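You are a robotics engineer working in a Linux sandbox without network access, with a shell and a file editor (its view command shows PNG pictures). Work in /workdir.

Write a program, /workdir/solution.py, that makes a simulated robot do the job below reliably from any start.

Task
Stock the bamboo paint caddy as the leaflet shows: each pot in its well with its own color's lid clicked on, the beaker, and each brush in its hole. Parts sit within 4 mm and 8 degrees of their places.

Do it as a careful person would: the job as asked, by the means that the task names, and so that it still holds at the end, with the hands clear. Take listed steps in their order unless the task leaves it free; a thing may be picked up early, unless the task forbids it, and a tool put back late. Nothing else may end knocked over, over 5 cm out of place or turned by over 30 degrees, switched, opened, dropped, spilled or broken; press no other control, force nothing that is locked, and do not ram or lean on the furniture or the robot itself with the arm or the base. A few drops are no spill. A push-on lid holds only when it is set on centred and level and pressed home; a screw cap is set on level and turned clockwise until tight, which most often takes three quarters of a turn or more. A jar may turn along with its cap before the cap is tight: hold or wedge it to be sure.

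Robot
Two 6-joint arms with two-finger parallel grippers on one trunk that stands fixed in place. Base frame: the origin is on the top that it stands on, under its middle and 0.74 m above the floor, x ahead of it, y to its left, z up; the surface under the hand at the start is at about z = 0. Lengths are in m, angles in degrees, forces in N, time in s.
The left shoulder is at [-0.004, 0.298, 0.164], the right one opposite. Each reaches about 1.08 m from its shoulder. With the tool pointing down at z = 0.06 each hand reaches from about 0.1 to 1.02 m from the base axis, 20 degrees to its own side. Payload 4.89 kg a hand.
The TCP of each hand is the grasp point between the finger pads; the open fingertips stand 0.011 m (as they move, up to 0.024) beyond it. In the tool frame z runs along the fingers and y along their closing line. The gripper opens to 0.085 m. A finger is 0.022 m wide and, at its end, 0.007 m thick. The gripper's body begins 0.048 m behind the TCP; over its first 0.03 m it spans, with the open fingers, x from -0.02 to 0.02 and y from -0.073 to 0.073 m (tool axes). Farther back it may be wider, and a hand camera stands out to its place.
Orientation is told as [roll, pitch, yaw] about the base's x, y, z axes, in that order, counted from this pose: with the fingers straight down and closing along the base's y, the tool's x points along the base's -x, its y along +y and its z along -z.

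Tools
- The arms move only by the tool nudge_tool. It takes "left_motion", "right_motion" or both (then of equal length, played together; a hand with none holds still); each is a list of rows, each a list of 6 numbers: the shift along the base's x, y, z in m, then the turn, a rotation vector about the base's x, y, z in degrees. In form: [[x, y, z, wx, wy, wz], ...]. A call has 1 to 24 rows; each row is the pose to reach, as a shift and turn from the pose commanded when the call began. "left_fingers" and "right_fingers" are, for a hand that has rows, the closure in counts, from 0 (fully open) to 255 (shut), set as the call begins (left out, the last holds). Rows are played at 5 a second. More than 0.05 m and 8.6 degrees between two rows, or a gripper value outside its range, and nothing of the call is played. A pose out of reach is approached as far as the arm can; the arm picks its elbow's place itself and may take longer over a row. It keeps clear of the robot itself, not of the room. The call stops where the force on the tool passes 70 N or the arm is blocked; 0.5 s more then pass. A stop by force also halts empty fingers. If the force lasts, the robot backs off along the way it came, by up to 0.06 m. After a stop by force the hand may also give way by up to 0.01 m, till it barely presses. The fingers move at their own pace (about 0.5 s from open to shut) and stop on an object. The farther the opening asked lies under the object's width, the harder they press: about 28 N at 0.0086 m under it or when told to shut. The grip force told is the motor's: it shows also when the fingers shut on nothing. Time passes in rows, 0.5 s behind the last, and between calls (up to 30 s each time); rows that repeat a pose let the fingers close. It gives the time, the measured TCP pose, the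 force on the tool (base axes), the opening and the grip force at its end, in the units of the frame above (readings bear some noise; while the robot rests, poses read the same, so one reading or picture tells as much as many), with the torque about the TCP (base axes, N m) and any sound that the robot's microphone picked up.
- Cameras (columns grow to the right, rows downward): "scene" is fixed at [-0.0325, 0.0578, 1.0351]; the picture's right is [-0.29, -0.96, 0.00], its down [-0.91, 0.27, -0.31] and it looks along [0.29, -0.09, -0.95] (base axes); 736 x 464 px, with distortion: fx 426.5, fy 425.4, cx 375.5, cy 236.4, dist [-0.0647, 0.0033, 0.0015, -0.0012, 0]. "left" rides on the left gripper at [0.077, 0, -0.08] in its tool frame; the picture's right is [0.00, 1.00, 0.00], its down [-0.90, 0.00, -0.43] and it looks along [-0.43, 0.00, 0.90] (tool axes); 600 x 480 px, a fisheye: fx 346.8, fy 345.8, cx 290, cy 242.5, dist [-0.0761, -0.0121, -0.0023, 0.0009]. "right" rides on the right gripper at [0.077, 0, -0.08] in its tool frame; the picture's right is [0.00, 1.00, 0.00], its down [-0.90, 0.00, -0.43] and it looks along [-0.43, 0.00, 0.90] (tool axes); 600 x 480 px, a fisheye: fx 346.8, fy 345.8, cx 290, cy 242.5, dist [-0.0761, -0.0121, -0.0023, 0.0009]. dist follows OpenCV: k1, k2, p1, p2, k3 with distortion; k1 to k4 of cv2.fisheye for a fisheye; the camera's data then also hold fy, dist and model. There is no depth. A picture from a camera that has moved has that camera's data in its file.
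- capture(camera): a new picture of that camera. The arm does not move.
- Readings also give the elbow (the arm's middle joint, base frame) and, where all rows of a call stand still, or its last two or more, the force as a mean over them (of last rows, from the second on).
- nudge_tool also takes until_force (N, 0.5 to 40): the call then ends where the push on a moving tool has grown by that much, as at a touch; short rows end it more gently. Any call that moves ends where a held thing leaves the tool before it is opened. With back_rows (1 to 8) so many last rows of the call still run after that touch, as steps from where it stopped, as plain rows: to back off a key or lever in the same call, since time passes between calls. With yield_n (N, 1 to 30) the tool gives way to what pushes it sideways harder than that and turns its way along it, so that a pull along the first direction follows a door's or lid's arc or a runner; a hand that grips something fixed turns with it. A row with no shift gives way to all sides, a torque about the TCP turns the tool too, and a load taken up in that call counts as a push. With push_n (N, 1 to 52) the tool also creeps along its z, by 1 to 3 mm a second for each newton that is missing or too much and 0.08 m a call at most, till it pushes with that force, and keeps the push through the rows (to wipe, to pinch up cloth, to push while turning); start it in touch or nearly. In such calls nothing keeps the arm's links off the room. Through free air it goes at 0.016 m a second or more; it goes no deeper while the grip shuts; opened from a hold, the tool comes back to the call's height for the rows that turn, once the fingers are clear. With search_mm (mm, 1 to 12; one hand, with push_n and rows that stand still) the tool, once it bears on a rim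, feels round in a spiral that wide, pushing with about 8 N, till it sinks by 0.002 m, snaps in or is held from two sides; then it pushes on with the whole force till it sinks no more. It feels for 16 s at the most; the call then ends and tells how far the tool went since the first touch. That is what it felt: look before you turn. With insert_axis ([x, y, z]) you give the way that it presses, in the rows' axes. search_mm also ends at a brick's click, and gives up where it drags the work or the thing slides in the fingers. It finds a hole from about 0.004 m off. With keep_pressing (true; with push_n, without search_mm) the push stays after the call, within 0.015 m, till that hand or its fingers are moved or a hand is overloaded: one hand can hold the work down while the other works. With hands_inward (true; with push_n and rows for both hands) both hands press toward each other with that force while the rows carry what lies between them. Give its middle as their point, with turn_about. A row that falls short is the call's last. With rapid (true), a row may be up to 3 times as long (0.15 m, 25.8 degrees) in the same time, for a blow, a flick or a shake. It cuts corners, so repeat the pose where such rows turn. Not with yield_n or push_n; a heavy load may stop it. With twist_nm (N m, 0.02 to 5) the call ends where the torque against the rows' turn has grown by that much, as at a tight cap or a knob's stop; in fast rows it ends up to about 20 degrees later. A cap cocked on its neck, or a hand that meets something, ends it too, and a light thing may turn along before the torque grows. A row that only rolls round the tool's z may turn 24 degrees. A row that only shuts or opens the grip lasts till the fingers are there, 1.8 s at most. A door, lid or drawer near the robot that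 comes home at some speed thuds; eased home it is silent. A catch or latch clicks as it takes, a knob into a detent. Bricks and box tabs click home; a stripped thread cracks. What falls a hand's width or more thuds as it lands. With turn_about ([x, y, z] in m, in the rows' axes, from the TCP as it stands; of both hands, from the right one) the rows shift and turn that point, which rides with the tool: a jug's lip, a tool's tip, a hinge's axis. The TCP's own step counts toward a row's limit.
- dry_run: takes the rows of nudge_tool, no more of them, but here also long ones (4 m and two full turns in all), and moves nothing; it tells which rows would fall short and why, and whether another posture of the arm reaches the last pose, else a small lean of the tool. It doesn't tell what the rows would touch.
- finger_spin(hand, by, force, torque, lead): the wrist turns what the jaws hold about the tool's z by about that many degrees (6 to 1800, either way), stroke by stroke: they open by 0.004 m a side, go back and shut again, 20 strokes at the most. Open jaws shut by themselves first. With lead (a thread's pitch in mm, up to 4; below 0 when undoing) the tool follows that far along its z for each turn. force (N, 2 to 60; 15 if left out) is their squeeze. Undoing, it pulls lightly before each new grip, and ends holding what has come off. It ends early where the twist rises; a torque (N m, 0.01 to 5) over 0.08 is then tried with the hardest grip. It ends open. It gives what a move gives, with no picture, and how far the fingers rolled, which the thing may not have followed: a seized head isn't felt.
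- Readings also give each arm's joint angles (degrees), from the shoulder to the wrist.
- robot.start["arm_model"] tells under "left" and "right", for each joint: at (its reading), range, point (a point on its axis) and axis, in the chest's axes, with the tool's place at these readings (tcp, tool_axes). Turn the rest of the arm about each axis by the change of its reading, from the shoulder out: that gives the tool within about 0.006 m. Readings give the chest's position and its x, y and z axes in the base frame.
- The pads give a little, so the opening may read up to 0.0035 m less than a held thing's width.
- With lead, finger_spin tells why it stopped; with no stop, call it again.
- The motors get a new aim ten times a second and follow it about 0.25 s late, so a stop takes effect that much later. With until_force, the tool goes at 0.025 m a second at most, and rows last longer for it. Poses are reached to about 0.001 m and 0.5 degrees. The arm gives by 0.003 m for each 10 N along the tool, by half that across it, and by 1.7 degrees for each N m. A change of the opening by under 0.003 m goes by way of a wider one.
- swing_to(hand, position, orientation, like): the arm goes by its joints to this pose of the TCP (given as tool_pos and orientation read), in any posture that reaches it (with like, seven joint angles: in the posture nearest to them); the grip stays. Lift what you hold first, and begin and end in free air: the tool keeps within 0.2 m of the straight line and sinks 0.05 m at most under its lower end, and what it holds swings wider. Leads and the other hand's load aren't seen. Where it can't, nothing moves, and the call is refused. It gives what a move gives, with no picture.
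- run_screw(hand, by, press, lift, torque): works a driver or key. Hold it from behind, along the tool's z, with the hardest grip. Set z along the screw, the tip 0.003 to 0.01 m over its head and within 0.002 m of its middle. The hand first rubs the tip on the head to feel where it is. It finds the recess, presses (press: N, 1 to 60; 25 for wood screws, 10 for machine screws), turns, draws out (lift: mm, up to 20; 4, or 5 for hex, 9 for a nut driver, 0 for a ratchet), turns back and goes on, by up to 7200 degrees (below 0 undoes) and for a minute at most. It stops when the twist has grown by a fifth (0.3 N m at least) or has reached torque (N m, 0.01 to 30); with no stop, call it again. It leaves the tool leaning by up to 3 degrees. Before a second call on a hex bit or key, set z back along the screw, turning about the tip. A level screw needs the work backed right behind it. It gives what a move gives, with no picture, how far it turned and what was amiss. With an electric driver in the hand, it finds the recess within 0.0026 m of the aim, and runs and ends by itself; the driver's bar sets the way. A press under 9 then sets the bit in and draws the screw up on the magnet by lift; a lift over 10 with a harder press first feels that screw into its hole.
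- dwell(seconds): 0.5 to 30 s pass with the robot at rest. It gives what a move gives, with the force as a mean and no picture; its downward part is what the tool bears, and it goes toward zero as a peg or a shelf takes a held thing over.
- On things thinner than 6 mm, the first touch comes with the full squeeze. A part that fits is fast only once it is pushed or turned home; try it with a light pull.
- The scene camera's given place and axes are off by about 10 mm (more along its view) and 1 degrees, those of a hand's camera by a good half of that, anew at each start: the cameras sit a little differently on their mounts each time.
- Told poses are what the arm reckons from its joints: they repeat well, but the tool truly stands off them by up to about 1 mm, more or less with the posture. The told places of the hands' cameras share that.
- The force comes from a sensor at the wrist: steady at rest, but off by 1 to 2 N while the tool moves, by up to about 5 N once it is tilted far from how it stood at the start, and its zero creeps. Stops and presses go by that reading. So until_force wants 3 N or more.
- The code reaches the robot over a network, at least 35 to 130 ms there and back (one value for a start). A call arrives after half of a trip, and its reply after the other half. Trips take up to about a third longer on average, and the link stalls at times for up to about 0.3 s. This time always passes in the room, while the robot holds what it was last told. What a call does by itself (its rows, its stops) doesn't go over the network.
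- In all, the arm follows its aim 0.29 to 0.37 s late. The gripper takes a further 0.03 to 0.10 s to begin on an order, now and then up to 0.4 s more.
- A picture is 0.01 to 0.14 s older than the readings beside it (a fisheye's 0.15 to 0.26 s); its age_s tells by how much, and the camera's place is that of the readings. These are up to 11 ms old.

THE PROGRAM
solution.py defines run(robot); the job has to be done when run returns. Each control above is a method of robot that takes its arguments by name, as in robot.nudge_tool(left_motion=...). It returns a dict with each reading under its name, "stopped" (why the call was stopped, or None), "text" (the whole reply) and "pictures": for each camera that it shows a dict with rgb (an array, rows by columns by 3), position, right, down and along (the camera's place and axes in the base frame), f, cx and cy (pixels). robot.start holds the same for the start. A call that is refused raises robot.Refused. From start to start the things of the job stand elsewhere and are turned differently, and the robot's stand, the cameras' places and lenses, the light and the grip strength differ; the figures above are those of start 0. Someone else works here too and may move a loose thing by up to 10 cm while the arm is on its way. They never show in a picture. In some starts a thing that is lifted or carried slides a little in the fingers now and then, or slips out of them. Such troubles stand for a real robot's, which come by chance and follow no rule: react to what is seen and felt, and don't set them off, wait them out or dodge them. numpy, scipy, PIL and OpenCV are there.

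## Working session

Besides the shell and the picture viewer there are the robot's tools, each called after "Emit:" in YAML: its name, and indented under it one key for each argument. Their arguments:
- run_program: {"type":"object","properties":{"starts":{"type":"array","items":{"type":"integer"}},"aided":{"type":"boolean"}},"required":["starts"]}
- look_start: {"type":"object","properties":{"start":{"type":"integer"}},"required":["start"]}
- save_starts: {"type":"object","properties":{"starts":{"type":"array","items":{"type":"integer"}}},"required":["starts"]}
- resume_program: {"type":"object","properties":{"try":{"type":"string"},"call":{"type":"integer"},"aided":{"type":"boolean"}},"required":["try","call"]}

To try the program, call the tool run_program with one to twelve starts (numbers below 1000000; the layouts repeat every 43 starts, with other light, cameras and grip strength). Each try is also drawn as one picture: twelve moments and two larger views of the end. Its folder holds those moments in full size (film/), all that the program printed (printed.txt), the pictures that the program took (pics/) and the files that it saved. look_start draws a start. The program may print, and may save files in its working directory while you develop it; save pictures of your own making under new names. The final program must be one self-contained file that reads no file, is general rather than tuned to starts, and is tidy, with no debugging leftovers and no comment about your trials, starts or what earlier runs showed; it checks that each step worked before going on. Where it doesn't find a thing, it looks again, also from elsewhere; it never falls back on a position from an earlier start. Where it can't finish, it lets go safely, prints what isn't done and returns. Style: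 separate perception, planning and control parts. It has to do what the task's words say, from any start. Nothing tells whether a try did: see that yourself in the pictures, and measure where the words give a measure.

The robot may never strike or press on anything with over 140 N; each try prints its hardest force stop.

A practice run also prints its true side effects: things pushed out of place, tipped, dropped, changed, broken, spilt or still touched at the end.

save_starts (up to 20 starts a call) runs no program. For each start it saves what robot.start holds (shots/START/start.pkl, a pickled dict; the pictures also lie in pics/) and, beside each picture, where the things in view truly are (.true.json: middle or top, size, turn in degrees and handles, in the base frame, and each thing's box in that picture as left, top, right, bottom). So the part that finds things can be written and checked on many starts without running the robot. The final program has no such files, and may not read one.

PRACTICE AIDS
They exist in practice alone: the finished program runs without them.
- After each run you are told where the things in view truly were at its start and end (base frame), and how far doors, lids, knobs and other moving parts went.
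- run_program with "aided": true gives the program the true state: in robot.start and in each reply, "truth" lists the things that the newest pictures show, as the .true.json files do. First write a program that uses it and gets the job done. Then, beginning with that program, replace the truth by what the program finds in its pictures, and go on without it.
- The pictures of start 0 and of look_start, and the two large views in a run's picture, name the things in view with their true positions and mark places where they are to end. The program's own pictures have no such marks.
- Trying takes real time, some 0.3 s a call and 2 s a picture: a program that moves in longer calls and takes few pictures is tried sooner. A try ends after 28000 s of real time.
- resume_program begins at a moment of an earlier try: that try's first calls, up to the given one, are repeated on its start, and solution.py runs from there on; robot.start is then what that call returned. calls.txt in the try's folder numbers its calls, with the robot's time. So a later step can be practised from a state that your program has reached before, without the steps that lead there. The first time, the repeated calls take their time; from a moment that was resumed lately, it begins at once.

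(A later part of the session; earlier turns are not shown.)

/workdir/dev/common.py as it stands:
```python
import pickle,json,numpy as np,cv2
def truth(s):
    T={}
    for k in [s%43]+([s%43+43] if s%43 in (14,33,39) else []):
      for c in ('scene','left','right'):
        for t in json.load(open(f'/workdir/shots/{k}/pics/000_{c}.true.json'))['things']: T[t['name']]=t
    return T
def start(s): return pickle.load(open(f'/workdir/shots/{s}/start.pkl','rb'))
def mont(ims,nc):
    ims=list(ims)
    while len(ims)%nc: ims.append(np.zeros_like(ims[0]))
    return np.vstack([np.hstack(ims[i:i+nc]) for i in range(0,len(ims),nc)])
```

```bash
cd /workdir; cat src/e_ctrl.py; cat dev/spy.py dev/data.py dev/mk.sh
```

```text
# ======================================================================================
# Control
# ======================================================================================

ROW_SHIFT, ROW_TURN, MAX_ROWS = 0.040, 7.5, 24


class Trouble(Exception):
    """A step did not go as meant; the job looks again and tries anew."""


def paced(leg):
    """The poses of a leg spaced into rows, with a gentle start and end."""
    steps = np.diff(leg, axis=0)
    effort = np.maximum(np.linalg.norm(steps[:, :3], axis=1) / ROW_SHIFT, np.linalg.norm(steps[:, 3:], axis=1) / ROW_TURN)
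    covered = np.r_[0, np.cumsum(effort)]
    ramp = [0.3, 0.7] if covered[-1] > 1 else [0.5]
    speeds = np.r_[ramp, np.ones(max(0, int(np.ceil(covered[-1] - 2)))), ramp[::-1]]
    marks = covered[-1] * np.cumsum(speeds) / speeds.sum()
    return np.stack([np.interp(marks, covered, column) for column in leg.T], -1)


class Control:
    """Drives the arms and the grippers, and takes the pictures."""

    def __init__(self, robot):
        self.robot = robot
        self.reading = robot.start
        self.mounts = {hand: np.zeros(6) for hand in HANDS}
        self.casts = {}
        self.at_rest = True

    def tool(self, hand):
        return read_tool(self.reading, hand)

    def pose(self, hand):
        _, tilt, yaw = self.reading[hand + "_orientation"]
        return np.r_[self.reading[hand + "_tool_pos"], yaw, tilt]

    def poses(self):
        return {hand: self.pose(hand) for hand in HANDS}

    def opening(self, hand):
        return self.reading[hand + "_gripper_width"]

    def rows(self, hand, poses):
        position, axes = self.tool(hand)
        turns = Rotation.from_matrix(tool_axes(poses) @ axes.T).as_rotvec(degrees=True)
        for row in range(1, len(turns)):
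            if np.linalg.norm(turns[row] - turns[row - 1]) > 180:
                turns[row] -= 360 * unit(turns[row])
        return np.c_[poses[:, :3] - position, turns]

    def send(self, hand, rows, opening=None, **options):
        """Plays rows in one call; returns why it was stopped, or None."""
        rows = np.asarray(rows, float)
        options[hand + "_motion"] = rows.tolist()
        if opening is not None:
            options[hand + "_fingers"] = int(np.clip(round(255 * (1 - opening / MAX_OPENING)), 0, 255))
        try:
            self.reading = self.robot.nudge_tool(**options)
        except self.robot.Refused as refusal:
            raise Trouble(f"a move was refused: {refusal}") from refusal
        self.at_rest = len(rows) > 1 and np.allclose(rows[-3:], rows[-1]) and not self.reading["stopped"]
        return self.reading["stopped"]

    def follow(self, hand, legs, opening=None):
        """Moves through free air along these legs and comes to rest at their end."""
        poses = np.vstack([paced(leg) for leg in legs] + [legs[-1][-1]] * 2)
        for part in np.array_split(poses, -(-len(poses) // (MAX_ROWS - 1))):
            stopped = self.send(hand, self.rows(hand, part), opening)
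            if stopped:
                raise Trouble(stopped)
            miss = self.rows(hand, part[-1:])[0]
            if np.linalg.norm(miss[:3]) > 0.012 or np.linalg.norm(miss[3:]) > 4:
                raise Trouble(f"the {hand} hand fell short of its pose")

    def glide(self, hand, goal, opening=None):
        """Moves straight to a pose nearby."""
        start = self.pose(hand)
        start[3] = goal[3] + wrap(start[3] - goal[3])
        self.follow(hand, [np.array([start, goal])], opening)

    def trim(self, hand, goal):
        """Moves to a pose nearby and works off what the arm leaves over."""
        for _ in range(4):
            miss = self.rows(hand, goal[None])[0]
            if np.linalg.norm(miss[:2]) < 0.0004 and abs(miss[2]) < 0.001 and np.linalg.norm(miss[3:]) < 0.5:
                return
            if np.linalg.norm(miss[:3]) > 0.005 or np.linalg.norm(miss[3:]) > 2:
                self.glide(hand, goal)
            else:
                self.send(hand, [miss])

    def rise(self, hand, height):
        self.glide(hand, shifted(self.pose(hand), height * UP))

    def lower(self, hand, depth, force, pace):
        """Goes down by a depth at most, by pace a row; tells whether that ended at a touch of this force."""
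        depths = np.linspace(0, depth, min(MAX_ROWS, int(depth / pace) + 1) + 1)[1:]
        return self.send(hand, np.outer(depths, [0, 0, -1, 0, 0, 0]), until_force=force) is not None

    def heard_click(self):
        return any(sound in self.reading["text"].partition("heard:")[2] for sound in ("snap", "click"))

    def set_opening(self, hand, opening):
        self.send(hand, np.zeros((2, 6)), opening)

    def in_reach(self, hand, legs):
        """Asks the robot whether it would get all along these legs."""
        poses = np.vstack(legs)
        poses = poses[np.unique(np.linspace(0, len(poses) - 1, MAX_ROWS).round().astype(int))]
        try:
            answer = self.robot.dry_run(**{hand + "_motion": self.rows(hand, poses).tolist()})
        except self.robot.Refused:
            return False
        return "fall short" not in answer["text"]

    def look(self, hand):
        if not self.at_rest:
            self.send(hand, np.zeros((2, 6)))
        picture = self.robot.capture(camera=hand)["pictures"][hand]
        view = View(picture, *self.tool(hand), self.opening(hand), self.mounts[hand], self.casts.get(hand))
        self.casts[hand] = view.cast
        return view




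import pickle as _pickle, time as _time, traceback as _tb, builtins as _b
np.set_printoptions(precision=1,suppress=True,linewidth=250)
_LOG=None
def log(*a): _b.print('   #',*a,file=_LOG,flush=True)
def print(*a): log('PRINT',*a); _b.print(*a)
class Spy:
    """development wrapper: logs every call"""
    def __init__(s,r):
        global _LOG
        s.r=r; s.start=r.start; s.Refused=r.Refused; s.n=0; s.f=open('spy.pkl','wb'); _LOG=s.t=open('spy.txt','w'); s.job=None
        _pickle.dump(dict(n=0,name='start',args={},reply=r.start),s.f)
    def __getattr__(s,name):
        def call(**a):
            try: r=getattr(s.r,name)(**a)
            except s.r.Refused as e:
                _b.print(s.n,name,'REFUSED',e,file=s.t,flush=True); raise
            s.n+=1;j=s.job;st=None
            if name=='capture':
                T=lambda t:t and (t.kind,t.colour,t.foot,t.axis);h=a['camera']
                st=dict(hand=h,tool=j.control.tool(h),opening=j.control.opening(h),mounts=dict(j.control.mounts),casts=dict(j.control.casts),load=T(j.load),things=[T(t) for t in j.world.things.values()],caddy=j.world.caddy,leaflet=j.world.leaflet,seated=set(j.world.seated),where=[f.name for f in _tb.extract_stack()[-5:-2]])
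            _pickle.dump(dict(n=s.n,name=name,args=a,reply=r,state=st),s.f); s.f.flush()
            ex=[l for l in r['text'].split('\n') if not l.startswith(('left_','right_','chest','t:','left joints','right joints','taken','every row','truth'))]
            h='left' if 'left_motion' in a else 'right'
            if name=='nudge_tool': _b.print(s.n,r['t'],h[0],len(a[h+'_motion']),r[h+'_tool_pos'],r[h+'_orientation'],'F',r[h+'_force'],'w',r[h+'_gripper_width'],r[h+'_grip_force'],*ex,file=s.t,flush=True)
            else: _b.print(s.n,name,*(st['where'] if st else ex),file=s.t,flush=True)
            return r
        return call
def _wrap(cls,name,after):
    f=getattr(cls,name)
    def g(self,*a,**k):
        r=f(self,*a,**k); after(self,a,r); return r
    g.__name__=name; setattr(cls,name,g)
_wrap(Job,'__init__',lambda j,a,r:setattr(a[0],'job',j))
_wrap(Job,'measure_load',lambda j,a,r:log('load',j.load.name,j.load.foot*1e3,np.degrees(j.load.axis[:2])))
_wrap(Job,'check_caddy',lambda j,a,r:log('caddy',j.world.caddy*[1e3,1e3,1]))
_wrap(Job,'stock',lambda j,a,r:log('STOCKED',a,a[0] in j.world.seated,round(_time.process_time())))
_wrap(Job,'survey',lambda j,a,r:log('SURVEY',j.world.caddy*[1e3,1e3,1],j.world.leaflet*[1e3,1e3,1],len(j.world.things),[m*[1e3,1e3,1e3,1,1,1] for m in j.control.mounts.values()],round(_time.process_time())))
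_fit_thing=fit_thing
def fit_thing(views,thing,*a,**k):
    f=_fit_thing(views,thing,*a,**k);w=[x.name for x in _tb.extract_stack()[-5:-1]]
    if 'sightings' not in w and 'notice' not in w: log('fit',w[-1],thing.name,f.value.foot*1e3,(f.value.foot-thing.foot)*1e3,np.degrees(f.value.axis[:2]),f'sup {f.support:.2f} view {f.in_view:.2f}')
    return f
_run=run
def run(robot):
    _run(Spy(robot))
import glob,os
exec(''.join(open(f).read() for f in sorted(glob.glob('/workdir/src/*.py'))))
from common import *
np.set_printoptions(precision=2,suppress=True,linewidth=200)
LOGS={int(f.split('start')[1].split('/')[0]):f for f in ['/workdir/runs/009_start20/log.pkl']+sorted(glob.glob('/workdir/runs/010_*/log.pkl'))}
def load(s,mounts=None):
    L=pickle.load(open(LOGS[s],'rb'))
    cs={}
    for l in L: l['view']=View(l['picture'],*l['tool'],l['opening'],mounts[l['hand']] if mounts else np.zeros(6),cs.get(l['hand']));cs[l['hand']]=l['view'].cast
    return L
def tworld(T):
    w=World()
    for n,t in T.items():
        k=n.split()
        if k[-1]=='caddy': w.caddy=np.r_[t['centre'][:2],t['yaw']]
        elif k[-1] in ('pot','lid','beaker','brush'): w.things[k[-1],k[0]]=Thing(k[-1],k[0],np.r_[t['centre'][:2],t['foot_top_z'][0]])
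    if all(('lid',c) in w.things for c in ('orange','pink','purple')):
      o,p,u=(w.things['lid',c].foot for c in ('orange','pink','purple'))
      for c,f in (('teal',o+(p-o)/3),('black',o+(p-o)*2/3),('blue',u+(p-o)*2/3)): w.things.setdefault(('lid',c),Thing('lid',c,f))
    return w
def bgr(v,mask=True):
    im=np.clip(v.rgb[:,:,::-1],0,255).astype(np.uint8).copy()
    if mask: cv2.drawContours(im,cv2.findContours(v.free,cv2.RETR_LIST,cv2.CHAIN_APPROX_NONE)[0],-1,(0,255,0),1)
    return im
M0={'left':np.array([-.0062,-.0002,-.0039,-.1,.07,-.53]),'right':np.array([-.0028,.0002,-.0001,.15,.12,-.42])}
def snaps(run):
    out=[];cs={}
    for f in sorted(glob.glob(f'/workdir/runs/{run}/snap_*.pkl')):
        s=pickle.load(open(f,'rb'));h=s['hand']
        if h=='scene': continue
        p=s['pictures'][h]
        if 'last' in s: t,R=read_tool(s['last'],h);o=s['last'][h+'_gripper_width']
        else:
            R=np.c_[p['right'],p['down'],p['along']]@CAMERA_AXES.T;t=p['position']-R@CAMERA_PLACE-(np.array([.0009,-.00055,.0013]) if h=='left' else 0);o=.085
        s['view']=View(p,t,R,o,M0[h],cs.get(h));cs[h]=s['view'].cast;out.append(s)
    return out

def crop(v,p,half,size=300,draw=[],txt=None):
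    c=v.project(p);r=half*v.focal[0]/np.linalg.norm(p-v.eye);k=size/2/r
    A=np.array([[k,0,size/2-k*c[0]],[0,k,size/2-k*c[1]]])
    im=cv2.warpAffine(bgr(v,False),A,(size,size),flags=cv2.INTER_CUBIC)
    for pts,col in draw:
        for q in (v.project(pts)-c)*k+size/2: cv2.circle(im,(q*16).round().astype(int).tolist(),14,col,-1,cv2.LINE_AA,4)
    if txt: cv2.putText(im,txt,(3,14),0,.45,(255,255,255),1,cv2.LINE_AA)
    return im
MOUNTS=pickle.load(open('/workdir/dev/mounts.pkl','rb'))
def show(v,t,sunk=True,size=360,half=None,txt=None):
    d=[]
    for e in thing_outline(t,v,sunk):
        px,n,o,seen,found=e.search(0);ok=found&(abs(o)<1)
        d+=[(e.points[ok],(0,255,0)),(e.points[~ok&seen],(0,0,255)),(e.points[~seen],(255,0,0))]
    return crop(v,t.at(t.shape.height*.55),half or (.036 if t.kind!='brush' else .04),size,[x for x in d if len(x[0])],txt)
#!/bin/sh
# mk.sh [final] : builds solution.py
cd /workdir; if [ "$1" = final ]; then cat src/*.py > solution.py; else cat src/*.py dev/spy.py $1 > solution.py; fi; python -c "import ast;ast.parse(open('solution.py').read())"; wc -l solution.py
```

```bash
cd /workdir; cat src/b1_view.py src/b2_fit.py src/b3_find.py
```

```text
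# ======================================================================================
# Perception
# ======================================================================================

class View:
    """One picture of a hand camera, with the pose of the tool that carried it."""

    def __init__(self, picture, position, axes, opening, mount, cast=None):
        self.rgb = cv2.GaussianBlur(np.asarray(picture["rgb"], np.float32), (0, 0), 0.7)
        self.focal = np.array([picture["f"], picture["fy"]])
        self.middle = np.array([picture["cx"], picture["cy"]])
        self.distortion = np.r_[np.asarray(picture["dist"], float)[::-1], 1.0]
        self.position, self.axes, self.opening = position, axes, opening
        self.eye, self.eye_axes = self.camera(mount)
        self.free = self.unhidden()
        self.cast = colour_cast(self.rgb[self.free > 0][::7]) if cast is None else cast
        self.rgb /= self.cast

    def camera(self, mount):
        """The mount is the camera's shift and turn away from its nominal place, in its own axes."""
        return (self.position + self.axes @ (CAMERA_PLACE + CAMERA_AXES @ mount[:3]),
                self.axes @ CAMERA_AXES @ turn(mount[3:]))

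    def mounted(self, mount):
        view = copy.copy(self)
        view.eye, view.eye_axes = self.camera(mount)
        return view

    def project(self, points):
        local = (points - self.eye) @ self.eye_axes
        across = np.maximum(np.hypot(local[..., 0], local[..., 1]), 1e-9)
        angle = np.minimum(np.arctan2(across, local[..., 2]), 1.35)
        scale = angle * np.polyval(self.distortion, angle ** 2) / across
        return self.middle + self.focal * local[..., :2] * scale[..., None]

    def unhidden(self):
        """Mask of the pixels that lie inside the lens's circle and are not covered by the gripper."""
        mask = np.zeros(self.rgb.shape[:2], np.uint8)
        cv2.circle(mask, self.middle.astype(int).tolist(), int(0.93 * self.focal[0]), 1, -1)
        half, tip = self.opening / 2, fingertip_reach(self.opening)
        sections = [(0.012, half - 0.001, half + 0.009, tip + 0.001), (0.012, half - 0.001, half + 0.016, tip - 0.036),
                    (0.019, half - 0.001, half + 0.033, tip - 0.040), (0.020, 0.003, 0.072, -0.075),
                    (0.020, -0.04, 0.04, -0.070)]
        for side in (-1, 1):
            for pair in itertools.pairwise(sections):
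                corners = [(x, side * y, z) for width, inner, outer, z in pair for x in (-width, width) for y in (inner, outer)]
                self.fill(mask, self.position + np.array(corners) @ self.axes.T, 0)
        return mask

    def fill(self, mask, corners, value):
        cv2.fillConvexPoly(mask, cv2.convexHull(self.project(corners).round().astype(np.int32)), value)

    def covered_by(self, things):
        """Mask of the pixels that these things cover."""
        mask = np.zeros_like(self.free)
        for thing in things:
            ends = [circle(thing.at(height), thing.axis, thing.shape.radius + 0.002, 16)[0]
                    for height in (0.0, thing.shape.height)]
            self.fill(mask, np.vstack(ends), 1)
        return mask

    def colours(self, points):
        return lookup(self.rgb, self.project(points))

    def sees(self, points, mask=None):
        return lookup(self.free if mask is None else mask, self.project(points), cv2.INTER_NEAREST) > 0


def lookup(image, pixels, interpolation=cv2.INTER_LINEAR):
    """Values of an image at an array of pixel positions; zero outside it."""
    grid = pixels.astype(np.float32).reshape(pixels.shape[0] if pixels.ndim > 1 else 1, -1, 2)
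    return cv2.remap(image, grid, None, interpolation).reshape(pixels.shape[:-1] + image.shape[2:])


def tint(rgb):
    """The colour without its brightness: zero for grey."""
    shade = np.log(rgb + 12)
    return shade - shade.mean(-1, keepdims=True)


def colour_cast(pixels):
    """The colour of what is grey in truth, which the table, the wall and the paper are."""
    grey = np.zeros(3)
    for spread in (0.25, 0.12, 0.08):
        alike = np.linalg.norm(tint(pixels) - grey, axis=-1) < spread
        if alike.mean() > 0.05:
            grey = np.median(tint(pixels[alike]), axis=0)
    return np.exp(grey)


PROFILE_STEP = 0.25


def slope(profiles):
    """Change per pixel along profiles that run outward across an edge."""
    return gaussian_filter1d(profiles, 0.7 / PROFILE_STEP, axis=1, order=1, mode="nearest") / PROFILE_STEP


def brightening(rgb):
    return slope(rgb[..., 0])


def whitening(rgb):
    return slope(rgb.min(-1))


def wood_ending(rgb):
    return slope(rgb[..., 2] - rgb[..., 0])


def any_change(rgb):
    change = slope(rgb)
    return np.linalg.norm(change - 0.4 * change.mean(-1, keepdims=True), axis=-1)


def dark_line(rgb):
    return 2 * slope(slope(rgb.mean(-1)))


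def bright_line(rgb):
    return -dark_line(rgb)


def colour_ending(hue):
    """A cue for the end of this hue, which the end of wood does not give."""
    off = wrap(hue - WOOD_HUE)
    way = np.exp(-1j * np.radians(WOOD_HUE + np.sign(off) * max(abs(off), 80)))
    return lambda rgb: slope(-(chroma(rgb) * way).real)


def chroma(rgb):
    """Colours as complex numbers: the angle is the hue, and white glare adds nothing."""
    return rgb @ np.exp(2j * np.pi * np.arange(3) / 3).astype(np.complex64)


def colourfulness(rgb, hue):
    turned = chroma(rgb) * np.complex64(np.exp(-1j * np.radians(hue)))
    return np.maximum(turned.real - 1.5 * abs(turned.imag), 0)


@dataclass(frozen=True)
class Edge:
    """A line that is to show in a view; seen from there, its outer side is right of its direction."""
    view: View
    points: np.ndarray
    directions: np.ndarray
    cue: callable
    shown: object = True

    def search(self, reach):
        """For each point: its pixel, the outward normal and the offset to the edge along it, both
        counted in tolerances, whether the point is in view, and whether an edge was found."""
        view = self.view
        pixels = view.project(self.points)
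        normals = unit(view.project(self.points + 1e-4 * self.directions) - pixels)[:, ::-1] * [-1, 1]
        scale = view.focal[0] / np.linalg.norm(self.points.mean(0) - view.eye)
        tolerance = max(0.9, 0.0005 * scale)
        width = max(2.2 * tolerance, reach * scale)
        count = int(width / PROFILE_STEP) + 10
        steps = PROFILE_STEP * np.arange(-count, count + 1)
        rgb = lookup(view.rgb, pixels[:, None] + steps[:, None] * normals[:, None])
        response = self.cue(rgb / (rgb.mean((1, 2), keepdims=True) + 20))
        response *= (response == maximum_filter(response, (1, 5))) & (abs(steps) <= width)
        offsets = steps[(response * np.exp(-0.5 * (steps / width) ** 2)).argmax(1)]
        seen = view.sees(self.points) & self.shown
        clear = lookup(view.free, pixels + offsets[:, None] * normals, cv2.INTER_NEAREST) > 0
        return pixels, normals / tolerance, offsets / tolerance, seen, seen & clear & (response.max(1) > 0.018)


@dataclass(frozen=True)
class Fit:
    """A fitted model; support is the share of its lines in view that truly show there."""
    value: object
    support: float
    in_view: float


def fit_edges(model, outline, spread, reach):
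    """Varies the numbers of model(numbers), each about zero with its spread, till its outline lies on the edges."""
    spread = np.asarray(spread, float)
    numbers = np.zeros(len(spread))
    for width in reach * np.array([1.0, 0.7, 0.3, 0.0]):
        edges = outline(model(numbers * spread))
        pixels, normals, offsets, seen, found = map(np.concatenate, zip(*(edge.search(width) for edge in edges)))
        if found.sum() < 6:
            return Fit(model(numbers * spread), 0.0, 0.0)
        effects = []
        for nudge in 0.01 * np.eye(len(spread)):
            moved = [edge.view.project(edge.points) for edge in outline(model((numbers + nudge) * spread))]
            effects.append(((np.vstack(moved) - pixels) * normals).sum(1) / 0.01)
        effects, misses = np.transpose(effects), offsets
        for scale in np.geomspace(max(0.8, np.percentile(abs(offsets[found]), 90)), 0.8, 12):
            weighted = effects.T * found / (1 + (misses / scale) ** 2) ** 2
            step = np.linalg.solve(weighted @ effects + np.eye(len(spread)), weighted @ offsets - numbers)
            misses = offsets - effects @ step
        numbers = numbers + step
    shares = np.concatenate([np.ones(len(edge.points)) * edge.shown / len(edge.points) for edge in edges])
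    return Fit(model(numbers * spread), shares @ (found & (abs(misses) < 1)) / (shares @ seen), shares @ seen / shares.sum())


def caddy_outline(caddy, view):
    """The rims of the wells and holes, and the caddy's border against the table."""
    rings = [circle(from_frame(caddy, [x, y, CADDY_TOP]), UP, radius, 32 if radius > 0.01 else 12)
             for x, y, radius in SEATS.values()]
    points, outward = map(np.vstack, zip(*rings))
    corners = from_frame(caddy, [[*(CADDY_HALF * signs), CADDY_TOP] for signs in ((1, -1), (1, 1), (-1, 1), (-1, -1))])
    sides = np.roll(corners, -1, axis=0) - corners
    border = (corners + np.linspace(0.04, 0.96, 24)[:, None, None] * sides).reshape(-1, 3)
    directions = np.tile(unit(sides), (24, 1))
    border[((view.eye - border) * np.cross(directions, UP)).sum(1) > 0, 2] = 0.0
    return [Edge(view, points, np.cross(UP, outward), brightening), Edge(view, border, directions, wood_ending)]


def fit_caddy(view, caddy, hiding=(), reach=0.008):
    covered = view.covered_by(hiding)

    def outline(frame):
        return [replace(edge, shown=~view.sees(edge.points, covered)) for edge in caddy_outline(frame, view)]

    return fit_edges(lambda change: caddy + change, outline, (0.01, 0.01, 4.0), reach)


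MOUNT_SPREAD = (0.005, 0.005, 0.005, 0.6, 0.6, 0.6)


def fit_mount(views, caddy, mount, reach):
    """The caddy's frame and the camera's mount that agree best with these views of one camera."""
    def outline(value):
        return [edge for view in views for edge in caddy_outline(value[0], view.mounted(value[1]))]

    return fit_edges(lambda change: (caddy + change[:3], mount + change[3:]), outline, (0.02, 0.02, 4.0) + MOUNT_SPREAD, reach)


def ring_edge(view, thing, rings, cue, pick=np.argmax):
    """In each direction the outermost of these rings (height, radius), or the innermost with argmin."""
    _, outward = circle(thing.foot, thing.axis, 0.0, 40)
    heights, radii = np.transpose(rings)
    eye = view.eye - thing.foot
    shown = pick((radii - (outward @ eye)[:, None]) / (eye @ thing.axis - heights), axis=1)
    return Edge(view, thing.at(heights[shown]) + radii[shown, None] * outward, np.cross(thing.axis, outward), cue)


def facing(view, thing):
    """Directions across a thing's axis: toward the camera, and to the camera's right."""
    aside = unit(np.cross(thing.axis, view.eye - thing.foot))
    return np.cross(aside, thing.axis), aside


def flank_edge(view, thing, profile, heights, cue):
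    """Both flanks, at these heights, of a turned shape whose profile is given as (height, radius)."""
    toward, aside = facing(view, thing)
    radii, above = (np.interp(heights + rise, *np.transpose(profile))[:, None] for rise in (0.0, 0.001))
    flare = (above - radii) / 0.001
    eye = view.eye - thing.at(heights)
    cosine = np.clip((radii + flare * (eye @ thing.axis)[:, None]) / (eye @ toward)[:, None], -1, 1)
    outward = [cosine * toward + side * np.sqrt(1 - cosine ** 2) * aside for side in (-1, 1)]
    return Edge(view, np.vstack([thing.at(heights) + radii * way for way in outward]),
                np.vstack([side * (thing.axis + flare * way) for side, way in zip((-1, 1), outward)]), cue)


def arc_edge(view, thing, height, radius, cue, sense=1):
    """The arc of a ring that faces the camera; its outer side is below it, or above it with sense -1."""
    toward, aside = facing(view, thing)
    angles = np.radians(np.linspace(-55, 55, 11))[:, None]
    outward = np.cos(angles) * toward + np.sin(angles) * aside
    return Edge(view, thing.at(height) + radius * outward, sense * np.cross(thing.axis, outward), cue)


def thing_outline(thing, view, sunk):
    """The lines of a part that show well; a sunk one has its foot hidden in a well or hole."""
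    aslant = unit(view.eye - thing.at(thing.shape.height)) @ thing.axis < np.cos(np.radians(15))
    if thing.kind == "lid":
        groove = replace(ring_edge(view, thing, [LID_GROOVE], dark_line), shown=np.linalg.norm(view.eye - thing.foot) < 0.16)
        return [ring_edge(view, thing, LID_SIDE, any_change), groove]
    if thing.kind == "pot":
        top = [ring_edge(view, thing, POT_PAINT, whitening, np.argmin), ring_edge(view, thing, [POT_RIM], bright_line)]
        side = [arc_edge(view, thing, *POT_FOOT, any_change)]
    elif thing.kind == "beaker":
        top = [ring_edge(view, thing, [BEAKER_RIM], bright_line)]
        side = [arc_edge(view, thing, *BEAKER_WALL[0], any_change),
                flank_edge(view, thing, BEAKER_WALL, np.linspace(0.018, 0.055, 10), any_change)]
    else:
        cue, length = colour_ending(BRUSH_HUES[thing.colour]), thing.shape.height - BRUSH_HEAD
        profile = BRUSH_HANDLE + [(length, 0.0054)]
        top = []
        side = [arc_edge(view, thing, *profile[0], cue), arc_edge(view, thing, *profile[-1], cue, -1),
                flank_edge(view, thing, profile, np.linspace(0.028 if sunk else 0.006, length - 0.012, 16), cue)]
    return top + [replace(edge, shown=aslant) for edge in side[sunk:]]


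def fit_thing(views, thing, reach, rise=0.0003, lean=0.3, sunk=True):
    """Fits a part to its outlines; its height and its axis are known to within rise and lean."""
    pivot = thing.shape.grip_height

    def fit_from(shift):
        def moved(change):
            axis = turn([*change[3:], 0.0]) @ thing.axis
            return replace(thing, foot=thing.at(pivot) + shift + change[:3] - pivot * axis, axis=axis)

        return fit_edges(moved, lambda part: [edge for view in views for edge in thing_outline(part, view, sunk)],
                         (reach, reach, rise, lean, lean), reach)

    fits = [fit_from(np.zeros(3))]
    if 0.15 < fits[0].support < 0.6:
        fits += [fit_from(reach * way) for way in level(np.arange(0.0, 360.0, 90.0))]
    return max(fits, key=lambda fit: fit.support)


TABLE_LOW, TABLE_HIGH = np.array([-0.12, -0.88]), np.array([0.80, 0.56])


def table_grid(step, around=None, within=None):
    """A grid of points on the whole table, or on the part of it around a place."""
    low, high = (TABLE_LOW, TABLE_HIGH) if around is None else (around[:2] - within, around[:2] + within)
    x, y = np.mgrid[low[0]:high[0]:step, low[1]:high[1]:step]
    return np.stack([x, y, 0 * x], -1)


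def stencil_grid(step, within):
    count = int(within / step)
    x, y = np.mgrid[-count:count + 1, -count:count + 1] * step
    return np.stack([x, y, 0 * x], -1)


def correlate(image, stencil):
    return cv2.filter2D(image.astype(np.float32), -1, stencil.astype(np.float32), borderType=cv2.BORDER_CONSTANT)


def peaks(scores, size, least, most):
    """Indices of the highest local maxima."""
    found = np.argwhere((scores == maximum_filter(scores, size)) & (scores > least))
    return [tuple(index) for index in found[np.argsort(-scores[tuple(found.T)])[:most]]]


def mosaic(views, points, measure):
    """The mean of a measure of the colour at these points, over the views that see them."""
    seen = np.array([view.sees(points) for view in views])
    return (seen * [measure(view.colours(points)) for view in views]).sum(0) / np.maximum(seen.sum(0), 1)


def woodiness(rgb):
    return np.clip(colourfulness(rgb, WOOD_HUE) / (rgb.max(-1) + 10), 0, 0.42)


def spot_caddy(views, around=None):
    """The frame of the bamboo-coloured rectangle, roughly, and maybe turned by half a turn."""
    step = 0.004
    grid = table_grid(step, around, 0.32)
    wood = mosaic(views, grid + CADDY_TOP * UP, woodiness)
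    best = []
    for yaw in range(0, 180, 3):
        beyond = (abs(into_frame([0, 0, yaw], stencil_grid(step, 0.2))[..., :2]) - CADDY_HALF).max(-1)
        scores = correlate(wood, np.clip(-beyond / step, -1, 1) * (beyond < 0.02))
        index = np.unravel_index(scores.argmax(), scores.shape)
        best.append((scores[index], *grid[index][:2], yaw))
    return np.array(max(best)[1:])


def calibrate(views, around):
    """Finds the empty caddy and the camera's mount from views of one camera; None if they do not agree."""
    alone = []
    for view in views:
        rough = spot_caddy([view], around)
        fits = [fit_mount([view], rough + [0, 0, flip], np.zeros(6), 0.012) for flip in (0, 180)]
        best = max(fits, key=lambda fit: fit.support)
        if best.support > 0.6 and best.in_view > 0.6:
            alone.append((view, *best.value))
    if len(alone) < 3:
        return None
    marks = np.array([[x, y, CADDY_TOP] for x, y, _ in SEATS.values()])

    def misses(numbers):
        gaps = [view.mounted(numbers[3:]).project(from_frame(numbers[:3], marks))
                - view.mounted(mount).project(from_frame(caddy, marks)) for view, caddy, mount in alone]
        return np.r_[np.ravel(gaps), numbers[3:] / MOUNT_SPREAD]

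    numbers = least_squares(misses, np.r_[alone[0][1], np.zeros(6)], x_scale="jac").x
    return fit_mount([view for view, _, _ in alone], numbers[:3], numbers[3:], 0.002)


def ring_votes(view, grid, height, radius):
    """For each grid point, how well the edges in the picture follow a level ring above it."""
    step = grid[1, 0, 0] - grid[0, 0, 0]
    points = grid + height * UP
    shade = np.log(view.colours(points) + 30)
    rise = cv2.Scharr(shade, -1, 0, 1, scale=1 / 32) + 1j * cv2.Scharr(shade, -1, 1, 0, scale=1 / 32)
    lines = gaussian_filter((rise ** 2).mean(-1), 0.7) * view.sees(points)
    lines /= abs(lines) + 0.0006
    offsets = stencil_grid(step, radius + 2 * step) @ [1, 1j, 0]
    ring = np.exp(-((abs(offsets) - radius) / step) ** 2 + 2j * np.angle(offsets))
    return (correlate(lines.real, ring.real) + correlate(lines.imag, ring.imag)) / abs(ring).sum()


def handle_votes(view, grid, brush):
    """For each grid point, how well a narrow streak of the brush's colour stands over it."""
    step = grid[1, 0, 0] - grid[0, 0, 0]
    disc = (np.linalg.norm(stencil_grid(step, 0.012), axis=-1) < 0.012).astype(np.uint8)
    likeness = np.minimum(colourfulness(view.rgb, BRUSH_HUES[brush.colour]) / (view.rgb.max(-1) + 20) / 0.3, 1) * view.free

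    def streak(height):
        return cv2.morphologyEx(lookup(likeness, view.project(grid + brush.at(height))), cv2.MORPH_TOPHAT, disc)

    length = brush.shape.height - BRUSH_HEAD
    return np.mean([streak(height) for height in np.linspace(0.026, length - 0.012, 5)], 0) - 0.3 * streak(length + 0.004)


def top_colour(view, thing):
    """The name of the colour of a pot's paint, of a lid or of the beaker; None if it is none of the kit's."""
    height = POT_PAINT[1][0] if thing.kind == "pot" else thing.shape.height
    rgb = view.colours(np.vstack([circle(thing.at(height), thing.axis, radius, 16)[0] for radius in (0.004, 0.008, 0.012, 0.015)]))
    saturation = chroma(rgb) / (rgb.max(-1) + 25)
    clear = saturation[np.argsort(abs(saturation))[len(rgb) // 3:]].mean()
    if abs(clear) < 0.19:
        return "white" if thing.kind == "beaker" else "black"
    off, name = min((abs(wrap(hue - np.angle(clear, deg=True))), name) for name, hue in PAINT_HUES.items())
    return name if off < 20 and thing.kind != "beaker" else None


def looks_right(view, thing):
    """Tells pots, lids and wells apart: a pot's rim is paler than what is round it, and a lid is plain."""
    def paleness(radius):
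        return np.log(view.colours(circle(thing.at(thing.shape.height), thing.axis, radius, 32)[0]).min(-1) + 40)

    if thing.kind == "pot":
        return np.percentile(paleness(POT_RIM[1]) - paleness(POT_RIM[1] + 0.005), 35) > 0.02
    if thing.kind == "lid":
        return np.ptp(np.percentile([paleness(radius) for radius in (0.005, 0.010, 0.015, 0.021)], [10, 90])) < 0.55
    return True


def sightings(view, sought, around=None, within=0.14):
    """Fits of all the upright parts like the sought one, with their feet at its height, that show in a view."""
    grid = table_grid(0.002, around, within)
    model = Thing(sought.kind, sought.colour, sought.foot[2] * UP)
    if sought.kind == "brush":
        votes = handle_votes(view, grid, model)
    else:
        height, radius = {"pot": (0.034, 0.0205), "lid": (0.004, 0.0252), "beaker": BEAKER_RIM}[sought.kind]
        votes = ring_votes(view, grid, sought.foot[2] + height, radius)
    found = []
    for index in peaks(votes, 11, 0.35, 24 if sought.kind in ("pot", "lid") else 6):
        thing = replace(model, foot=grid[index] + model.foot)
        if thing.kind != "brush":
            thing = replace(thing, colour=top_colour(view, thing) if unit(view.eye - thing.foot)[2] > 0.62 else None)
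        if thing.colour is not None:
            found.append(fit_thing([view], thing, 0.003))
    return [fit for fit in found if fit.support > 0.7 and fit.in_view > 0.75 and looks_right(view, fit.value)]


def sheet_points(leaflet, across, up):
    """Points on the leaflet's leaning sheet; its frame lies in the middle of the lower edge."""
    across, up = np.broadcast_arrays(across, up)
    lean = np.radians(LEAFLET_LEAN)
    return from_frame(leaflet, np.stack([up * np.sin(lean), across, up * np.cos(lean)], -1))


def find_leaflet(views):
    """Finds the leaflet by its pale lower edge and by the caddy's brown picture above that; None if it is not there."""
    step, half = 0.004, LEAFLET_WIDTH / 2
    grid = table_grid(step)
    picture = sheet_points(np.zeros(3), *LEAFLET_PICTURE)
    pale = mosaic(views, grid, lambda rgb: rgb.min(-1) / 200)
    rise = np.minimum(np.roll(pale, -2, axis=0) - np.roll(pale, 2, axis=0), 0.2) * (np.roll(pale, 2, axis=0) > 0)
    wood = mosaic(views, grid + picture[2] * UP, woodiness)
    guesses = []
    for yaw in range(-21, 22, 3):
        x, y, _ = np.moveaxis(into_frame([0, 0, yaw], stencil_grid(step, 0.24)), -1, 0)
        edge = (abs(x) < step) & (abs(y) < half)
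        panel = (abs(x - picture[0]) < 0.015) & (abs(y - picture[1]) < 0.072)
        scores = np.maximum(correlate(rise, edge / edge.sum()), 0) * correlate(wood, panel / panel.sum())
        guesses += [(scores[index], *grid[index][:2], yaw) for index in peaks(scores, 21, 0, 2)]

    def outline(leaflet):
        across, up = np.linspace(-0.2, 0.2, 30), np.linspace(0.01, 0.15, 15)
        lines = [sheet_points(leaflet, *line) for line in ((across, 0), (half, up), (-half, up[::-1]))]
        return [Edge(view, line, unit(np.gradient(line, axis=0)), whitening) for line in lines for view in views]

    for _, *guess in sorted(guesses, reverse=True)[:3]:
        fit = fit_edges(lambda change: guess + change, outline, (0.02, 0.02, 4.0), 0.015)
        if fit.support > 0.3 and fit.in_view > 0.1:
            return fit.value
    return None


def agreed(fits):
    """The parts that the sightings agree on best, by name, no two of them at one place."""
    def weight(thing):
        return sum(fit.support - 0.6 for fit in fits if fit.value.name == thing.name and apart(fit.value.foot, thing.foot) < 0.015)

    things = {}
    for fit in sorted(fits, key=lambda fit: weight(fit.value) + fit.support, reverse=True):
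        thing = fit.value
        if weight(thing) > 0.25 and all(apart(thing.foot, known.foot) > 0.032 for known in things.values()):
            things.setdefault(thing.name, thing)
    return things


def confirm(view, thing, reach=0.005):
    """The part as it shows near where it is expected; None if it is not there."""
    fit = fit_thing([view], thing, reach)
    if fit.support > 0.55 and fit.in_view > 0.5 and (thing.kind == "brush" or top_colour(view, fit.value) == thing.colour):
        return fit.value
    return None


def follow_up(view, thing):
    """The part where it is expected, or else where it has been pushed to; None if the view does not show it."""
    found = confirm(view, thing)
    if found is None:
        fits = [fit for fit in sightings(view, thing, thing.foot) if fit.value.name == thing.name]
        found = max(fits, key=lambda fit: fit.support).value if fits else None
    return found


def follow_up_caddy(view, caddy, hiding):
    """The caddy where it is expected, or else where it has been pushed to; None if the view does not show it."""
    fit = fit_caddy(view, caddy, hiding, 0.004)
    if fit.support > 0.6 and fit.in_view > 0.1:
        return fit.value
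    rough = spot_caddy([view], caddy)
    rough[2] = caddy[2] + wrap(2 * (rough[2] - caddy[2])) / 2
    fit = fit_caddy(view, rough, [replace(thing, foot=from_frame(rough, into_frame(caddy, thing.foot))) for thing in hiding], 0.012)
    return fit.value if fit.support > 0.6 and fit.in_view > 0.5 else None
```

```bash
cd /workdir; grep -n "PRINT" runs/012_start{1,5,6,7,12}/spy.txt | head -60; n=$(grep -n "does not go home" runs/012_start5/spy.txt | head -1 | cut -d: -f1); sed -n "$((n-75)),$((n+5))p" runs/012_start5/spy.txt | cut -c1-260
```

```text
runs/012_start1/spy.txt:516:   # PRINT yellow lid: it does not go home
runs/012_start1/spy.txt:567:   # PRINT yellow lid: it does not go home
runs/012_start1/spy.txt:569:   # PRINT yellow lid: there is no room to set it down
runs/012_start1/spy.txt:571:   # PRINT yellow lid: there is no room to set it down
runs/012_start1/spy.txt:573:   # PRINT yellow lid: there is no room to set it down
runs/012_start1/spy.txt:575:   # PRINT yellow lid: there is no room to set it down
runs/012_start1/spy.txt:577:   # PRINT Stopped: there is no room to set it down
runs/012_start1/spy.txt:583:   # PRINT Not done: yellow lid, white beaker, blue brush, green brush, red brush
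runs/012_start5/spy.txt:432:   # PRINT purple lid: it does not go home
runs/012_start5/spy.txt:485:   # PRINT purple lid: it does not go home
runs/012_start5/spy.txt:535:   # PRINT purple lid: it does not go home
runs/012_start5/spy.txt:598:   # PRINT purple lid: it does not go home
runs/012_start5/spy.txt:654:   # PRINT purple lid: it does not go home
runs/012_start5/spy.txt:706:   # PRINT purple lid: it does not go home
runs/012_start5/spy.txt:708:   # PRINT Stopped: there is no room to set it down
runs/012_start5/spy.txt:714:   # PRINT Not done: purple lid, pink lid, orange lid, yellow lid, white beaker, blue brush, green brush, red brush
runs/012_start6/spy.txt:431:   # PRINT purple lid: it does not go home
runs/012_start6/spy.txt:433:   # PRINT purple lid: there is no room to set it down
runs/012_start6/spy.txt:435:   # PRINT purple lid: there is no room to set it down
runs/012_start6/spy.txt:437:   # PRINT purple lid: there is no room to set it down
runs/012_start6/spy.txt:439:   # PRINT purple lid: there is no room to set it down
runs/012_start6/spy.txt:441:   # PRINT purple lid: there is no room to set it down
runs/012_start6/spy.txt:443:   # PRINT Stopped: there is no room to set it down
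runs/012_start6/spy.txt:449:   # PRINT Not done: purple lid, pink lid, orange lid, yellow lid, white beaker, blue brush, green brush, red brush
runs/012_start7/spy.txt:97:   # PRINT teal pot: it moved while the hand came down
runs/012_start7/spy.txt:109:   # PRINT teal pot: it was not where it had been
runs/012_start7/spy.txt:553:   # PRINT yellow lid: it does not go home
runs/012_start7/spy.txt:612:   # PRINT yellow lid: it does not go home
runs/012_start7/spy.txt:614:   # PRINT yellow lid: there is no room to set it down
runs/012_start7/spy.txt:616:   # PRINT yellow lid: there is no room to set it down
runs/012_start7/spy.txt:618:   # PRINT yellow lid: there is no room to set it down
runs/012_start7/spy.txt:620:   # PRINT yellow lid: there is no room to set it down
runs/012_start7/spy.txt:622:   # PRINT Stopped: there is no room to set it down
runs/012_start7/spy.txt:627:   # PRINT Not done: yellow lid, white beaker, blue brush, green brush, red brush
runs/012_start12/spy.txt:57:   # PRINT black pot: it moved while the hand came down
runs/012_start12/spy.txt:63:   # PRINT black pot: it needs another approach
runs/012_start12/spy.txt:578:   # PRINT yellow lid: it does not go home
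runs/012_start12/spy.txt:737:   # PRINT red brush: the right hand has no clear path
runs/012_start12/spy.txt:739:   # PRINT red brush: the right hand has no clear path
runs/012_start12/spy.txt:741:   # PRINT red brush: the right hand has no clear path
runs/012_start12/spy.txt:743:   # PRINT red brush: the right hand has no clear path
runs/012_start12/spy.txt:747:   # PRINT red brush: the right hand has no clear path
runs/012_start12/spy.txt:751:   # PRINT red brush: the right hand has no clear path
runs/012_start12/spy.txt:756:   # PRINT Not done: red brush
271 400.5 r 6 [0.3572, -0.4485, 0.0347] [0.0, 0.1, -30.4] F [0.1, -0.6, -0.3] w 0.0644 0.1
272 401.7 r 2 [0.3571, -0.4484, 0.0352] [0.0, 0.1, -30.4] F [-0.1, -0.9, -0.2] w 0.0508 35.1
273 403.5 r 6 [0.3571, -0.4484, 0.1099] [0.0, 0.1, -30.4] F [0.5, -0.3, -0.6] w 0.0508 35.6
274 dry_run
275 406.4 r 11 [0.3745, -0.2031, 0.1492] [-0.2, 0.0, -9.8] F [0.2, -1.4, -0.1] w 0.0508 35.0
276 capture attempt seat carry
   # fit measure_load ('lid', 'blue') [ 374.2 -203.1  134.6] [-0.8  0.2  0.7] [0.3 0.6] sup 0.83 view 0.88
   # load ('lid', 'blue') [ 0.3  0.  14.6] [-0.2  0.4]
   # caddy [ 246.6 -202.7  195.1]
   # fit confirm ('pot', 'blue') [ 375.6 -203.7    8.1] [ 0.4 -0.4  0.1] [-0. -0.] sup 0.90 view 1.00
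277 408.6 r 7 [0.3759, -0.204, 0.0651] [0.2, -0.2, -9.8] F [-0.2, -0.7, -0.3] w 0.0508 35.0
278 capture stock attempt seat
   # fit measure_load ('lid', 'blue') [ 375.7 -203.8   50.5] [-0.   0.1  0. ] [-0.1  0.1] sup 0.93 view 0.88
   # load ('lid', 'blue') [ 0.3  0.1 14.6] [-0.1  0.3]
279 411.1 r 10 [0.3765, -0.2037, 0.0542] [0.2, -0.2, -9.8] F [0.3, -0.8, 1.0] w 0.0508 34.7 heard: snap stopped in row 10 (right hand): the force on the tool changed by as much as was asked; the commanded pose now lies on the row's line, as far along as the to
280 412.3 r 2 [0.3765, -0.2037, 0.0542] [0.2, -0.2, -9.8] F [0.1, -1.3, -0.2] w 0.0592 0.1
281 414.1 r 6 [0.3759, -0.2037, 0.1292] [0.2, -0.2, -9.8] F [0.2, -0.8, -1.1] w 0.0592 0.1
282 capture g stock attempt
   # fit confirm ('lid', 'blue') [ 376.5 -203.7   38.8] [ 1.4 -0.5  0.1] [-0. -0.] sup 0.95 view 1.00
   # STOCKED (('lid', 'blue'),) True 65
283 dry_run
284 420.0 r 17 [0.2567, -0.1806, 0.6195] [0.0, 0.3, 24.6] F [-0.2, -0.3, -1.4] w 0.0592 0.0
285 dry_run
286 424.1 l 17 [0.5653, -0.0722, 0.2167] [0.0, -5.8, -80.3] F [-0.5, 0.3, -0.1] w 0.0648 0.1
287 428.1 l 17 [0.2024, -0.444, 0.1094] [-0.1, -10.2, -150.1] F [0.2, 0.3, -0.8] w 0.0648 0.0
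288 capture stock attempt fetch
   # fit confirm ('lid', 'purple') [ 201.3 -445.9   19.8] [ 1.  -0.7  0.1] [0.1 0.1] sup 0.90 view 1.00
289 430.0 l 6 [0.2028, -0.4445, 0.0625] [0.3, -10.0, -150.1] F [-0.6, 0.2, -0.1] w 0.0648 0.1
290 capture stock attempt fetch
   # fit fetch ('lid', 'purple') [ 201.2 -445.8   20.1] [-0.1  0.1  0.2] [0.2 0.2] sup 0.75 view 1.00
291 431.9 l 6 [0.2029, -0.4445, 0.0356] [0.3, -10.0, -150.1] F [-0.4, 0.2, -0.1] w 0.0648 0.1
292 433.1 l 2 [0.2029, -0.4445, 0.0359] [0.3, -10.0, -150.1] F [-0.7, 0.3, -0.1] w 0.0504 34.7
293 435.0 l 6 [0.2028, -0.4447, 0.1099] [-0.2, -10.2, -150.1] F [-0.9, 0.2, -0.8] w 0.0504 35.2
294 dry_run
295 440.1 l 22 [0.1545, -0.1732, 0.1487] [0.0, -9.5, -40.1] F [-0.2, 0.2, -0.2] w 0.0504 35.1
296 capture attempt seat carry
   # fit measure_load ('lid', 'purple') [ 153.9 -171.8  136.4] [-2.2  2.5  3.5] [ 2.4 -1.2] sup 0.76 view 0.85
   # load ('lid', 'purple') [ 3.3  0.7 12. ] [-12.    0.6]
297 441.7 l 4 [0.1678, -0.1855, 0.126] [-0.1, -12.1, -39.6] F [-0.4, 0.1, -0.4] w 0.0504 34.9
   # caddy [ 246.3 -202.8  194.7]
   # fit confirm ('pot', 'purple') [ 167.4 -184.2    8. ] [-0.5 -0.1 -0. ] [0.1 0. ] sup 0.95 view 1.00
298 443.6 l 6 [0.1678, -0.1854, 0.0638] [-0.1, -12.0, -40.1] F [-0.7, 0.0, 0.0] w 0.0504 35.2
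299 capture stock attempt seat
   # fit measure_load ('lid', 'purple') [ 167.6 -184.2   51.4] [-0.1  0.1  0. ] [0.6 1.3] sup 0.71 view 0.85
   # load ('lid', 'purple') [ 3.5  0.8 11.9] [-11.5   1.2]
300 445.7 l 10 [0.1681, -0.1855, 0.0574] [0.0, -12.0, -40.1] F [-0.4, -0.3, 0.0] w 0.0504 34.8 stopped in row 7 (left hand): the force on the tool changed by as much as was asked; the commanded pose now lies on the row's line, as far along as the tool got
301 447.1 l 4 [0.1681, -0.1855, 0.0631] [-0.1, -12.0, -40.1] F [-0.3, 0.1, -0.9] w 0.0504 34.2
302 capture stock attempt seat
   # fit measure_load ('lid', 'purple') [ 166.8 -184.2   50.2] [-1.1  0.2 -0.5] [ 3.6 -2.5] sup 0.61 view 0.84
   # load ('lid', 'purple') [ 4.5  0.2 12.2] [-16.1   0.3]
303 448.6 l 4 [0.1676, -0.1847, 0.0639] [0.3, -16.4, -40.2] F [-0.7, 0.0, -0.3] w 0.0504 34.2
304 449.5 l 1 [0.1684, -0.1853, 0.0637] [-0.2, -16.3, -40.0] F [-0.8, -0.1, -0.2] w 0.0504 34.9
305 450.3 l 1 [0.1676, -0.1846, 0.064] [0.2, -16.3, -40.2] F [-0.1, 0.0, -0.2] w 0.0504 34.9
306 451.1 l 1 [0.1693, -0.1845, 0.0638] [-0.2, -16.3, -39.6] F [-0.2, 0.3, -0.3] w 0.0504 35.1
307 453.1 l 10 [0.1685, -0.1851, 0.0572] [-0.2, -16.3, -39.6] F [-0.4, 0.2, 0.5] w 0.0504 34.8 stopped in row 7 (left hand): the force on the tool changed by as much as was asked; the commanded pose now lies on the row's line, as far along as the tool got
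308 454.6 l 4 [0.1684, -0.185, 0.0639] [0.3, -16.4, -39.7] F [-0.7, -0.1, -0.2] w 0.0504 34.7
309 455.4 l 1 [0.1694, -0.1855, 0.0637] [-0.2, -16.4, -40.0] F [-0.3, 0.3, -0.4] w 0.0504 35.3
310 456.2 l 1 [0.1693, -0.1856, 0.0637] [-0.2, -16.4, -40.1] F [-0.6, 0.2, -0.4] w 0.0504 34.7
311 457.2 l 2 [0.1693, -0.1856, 0.0637] [-0.2, -16.4, -40.1] F [-0.6, 0.1, -0.9] w 0.0504 35.1
312 capture stock attempt seat
   # fit measure_load ('lid', 'purple') [ 167.  -183.1   51.8] [-1.7  1.9  1.1] [ 1.7 -0.7] sup 0.58 view 0.83
   # fit measure_load ('lid', 'purple') [ 164.6 -180.5   53.8] [-4.1  4.5  3.2] [ 2.8 -1. ] sup 0.55 view 0.83
   # load ('lid', 'purple') [ 6.6  0.5 10.5] [-17.9   0.4]
313 458.2 l 1 [0.1705, -0.1881, 0.063] [0.4, -18.2, -39.7] F [-0.8, 0.1, -0.5] w 0.0504 35.1
314 459.1 l 1 [0.1706, -0.1876, 0.0631] [-0.2, -18.2, -40.1] F [-0.8, 0.4, -0.6] w 0.0504 35.0
315 460.9 l 10 [0.1708, -0.1876, 0.0579] [-0.1, -18.2, -40.1] F [-0.5, 0.1, 1.1] w 0.0504 35.2 stopped in row 7 (left hand): the force on the tool changed by as much as was asked; the commanded pose now lies on the row's line, as far along as the tool got
316 462.3 l 4 [0.1706, -0.1875, 0.0629] [-0.2, -18.2, -40.1] F [-0.7, 0.0, -0.8] w 0.0504 35.4
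317 463.2 l 1 [0.1683, -0.1852, 0.0628] [0.4, -18.2, -40.2] F [-0.1, 0.1, -0.4] w 0.0504 35.0
318 464.2 l 2 [0.1681, -0.1853, 0.0627] [0.4, -18.2, -40.2] F [-0.3, 0.2, -0.5] w 0.0504 34.6
319 capture stock attempt seat
   # fit measure_load ('lid', 'purple') [ 164.5 -182.    51.3] [-1.7  0.9  0.6] [-1.3 -0.2] sup 0.61 view 0.83
   # load ('lid', 'purple') [8.2 0.1 9.3] [-17.1  -0.6]
320 465.1 l 1 [0.1698, -0.1867, 0.0614] [-0.2, -17.0, -40.0] F [-0.7, 0.1, -0.2] w 0.0504 34.8
321 466.9 l 10 [0.1699, -0.187, 0.0576] [-0.2, -17.0, -40.1] F [-0.5, 0.3, 2.0] w 0.0504 35.4 stopped in row 6 (left hand): the force on the tool changed by as much as was asked; the commanded pose now lies on the row's line, as far along as the tool got
322 468.3 l 4 [0.1697, -0.1869, 0.0618] [-0.3, -17.1, -40.0] F [-0.3, -0.2, -0.2] w 0.0504 34.7
   # PRINT purple lid: it does not go home
323 469.8 l 4 [0.17, -0.1864, 0.082] [0.3, -17.1, -40.2] F [-0.3, 0.2, -0.7] w 0.0504 34.5
324 dry_run
325 473.0 l 12 [0.172, -0.161, 0.1402] [0.1, -17.5, -99.5] F [-0.9, 0.6, -0.1] w 0.0504 34.3
326 capture attempt seat carry
   # fit measure_load ('lid', 'purple') [ 173.  -158.9  127.8] [ 0.1 -2.8 -1. ] [ 1.  -1.7] sup 0.64 view 0.84
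```

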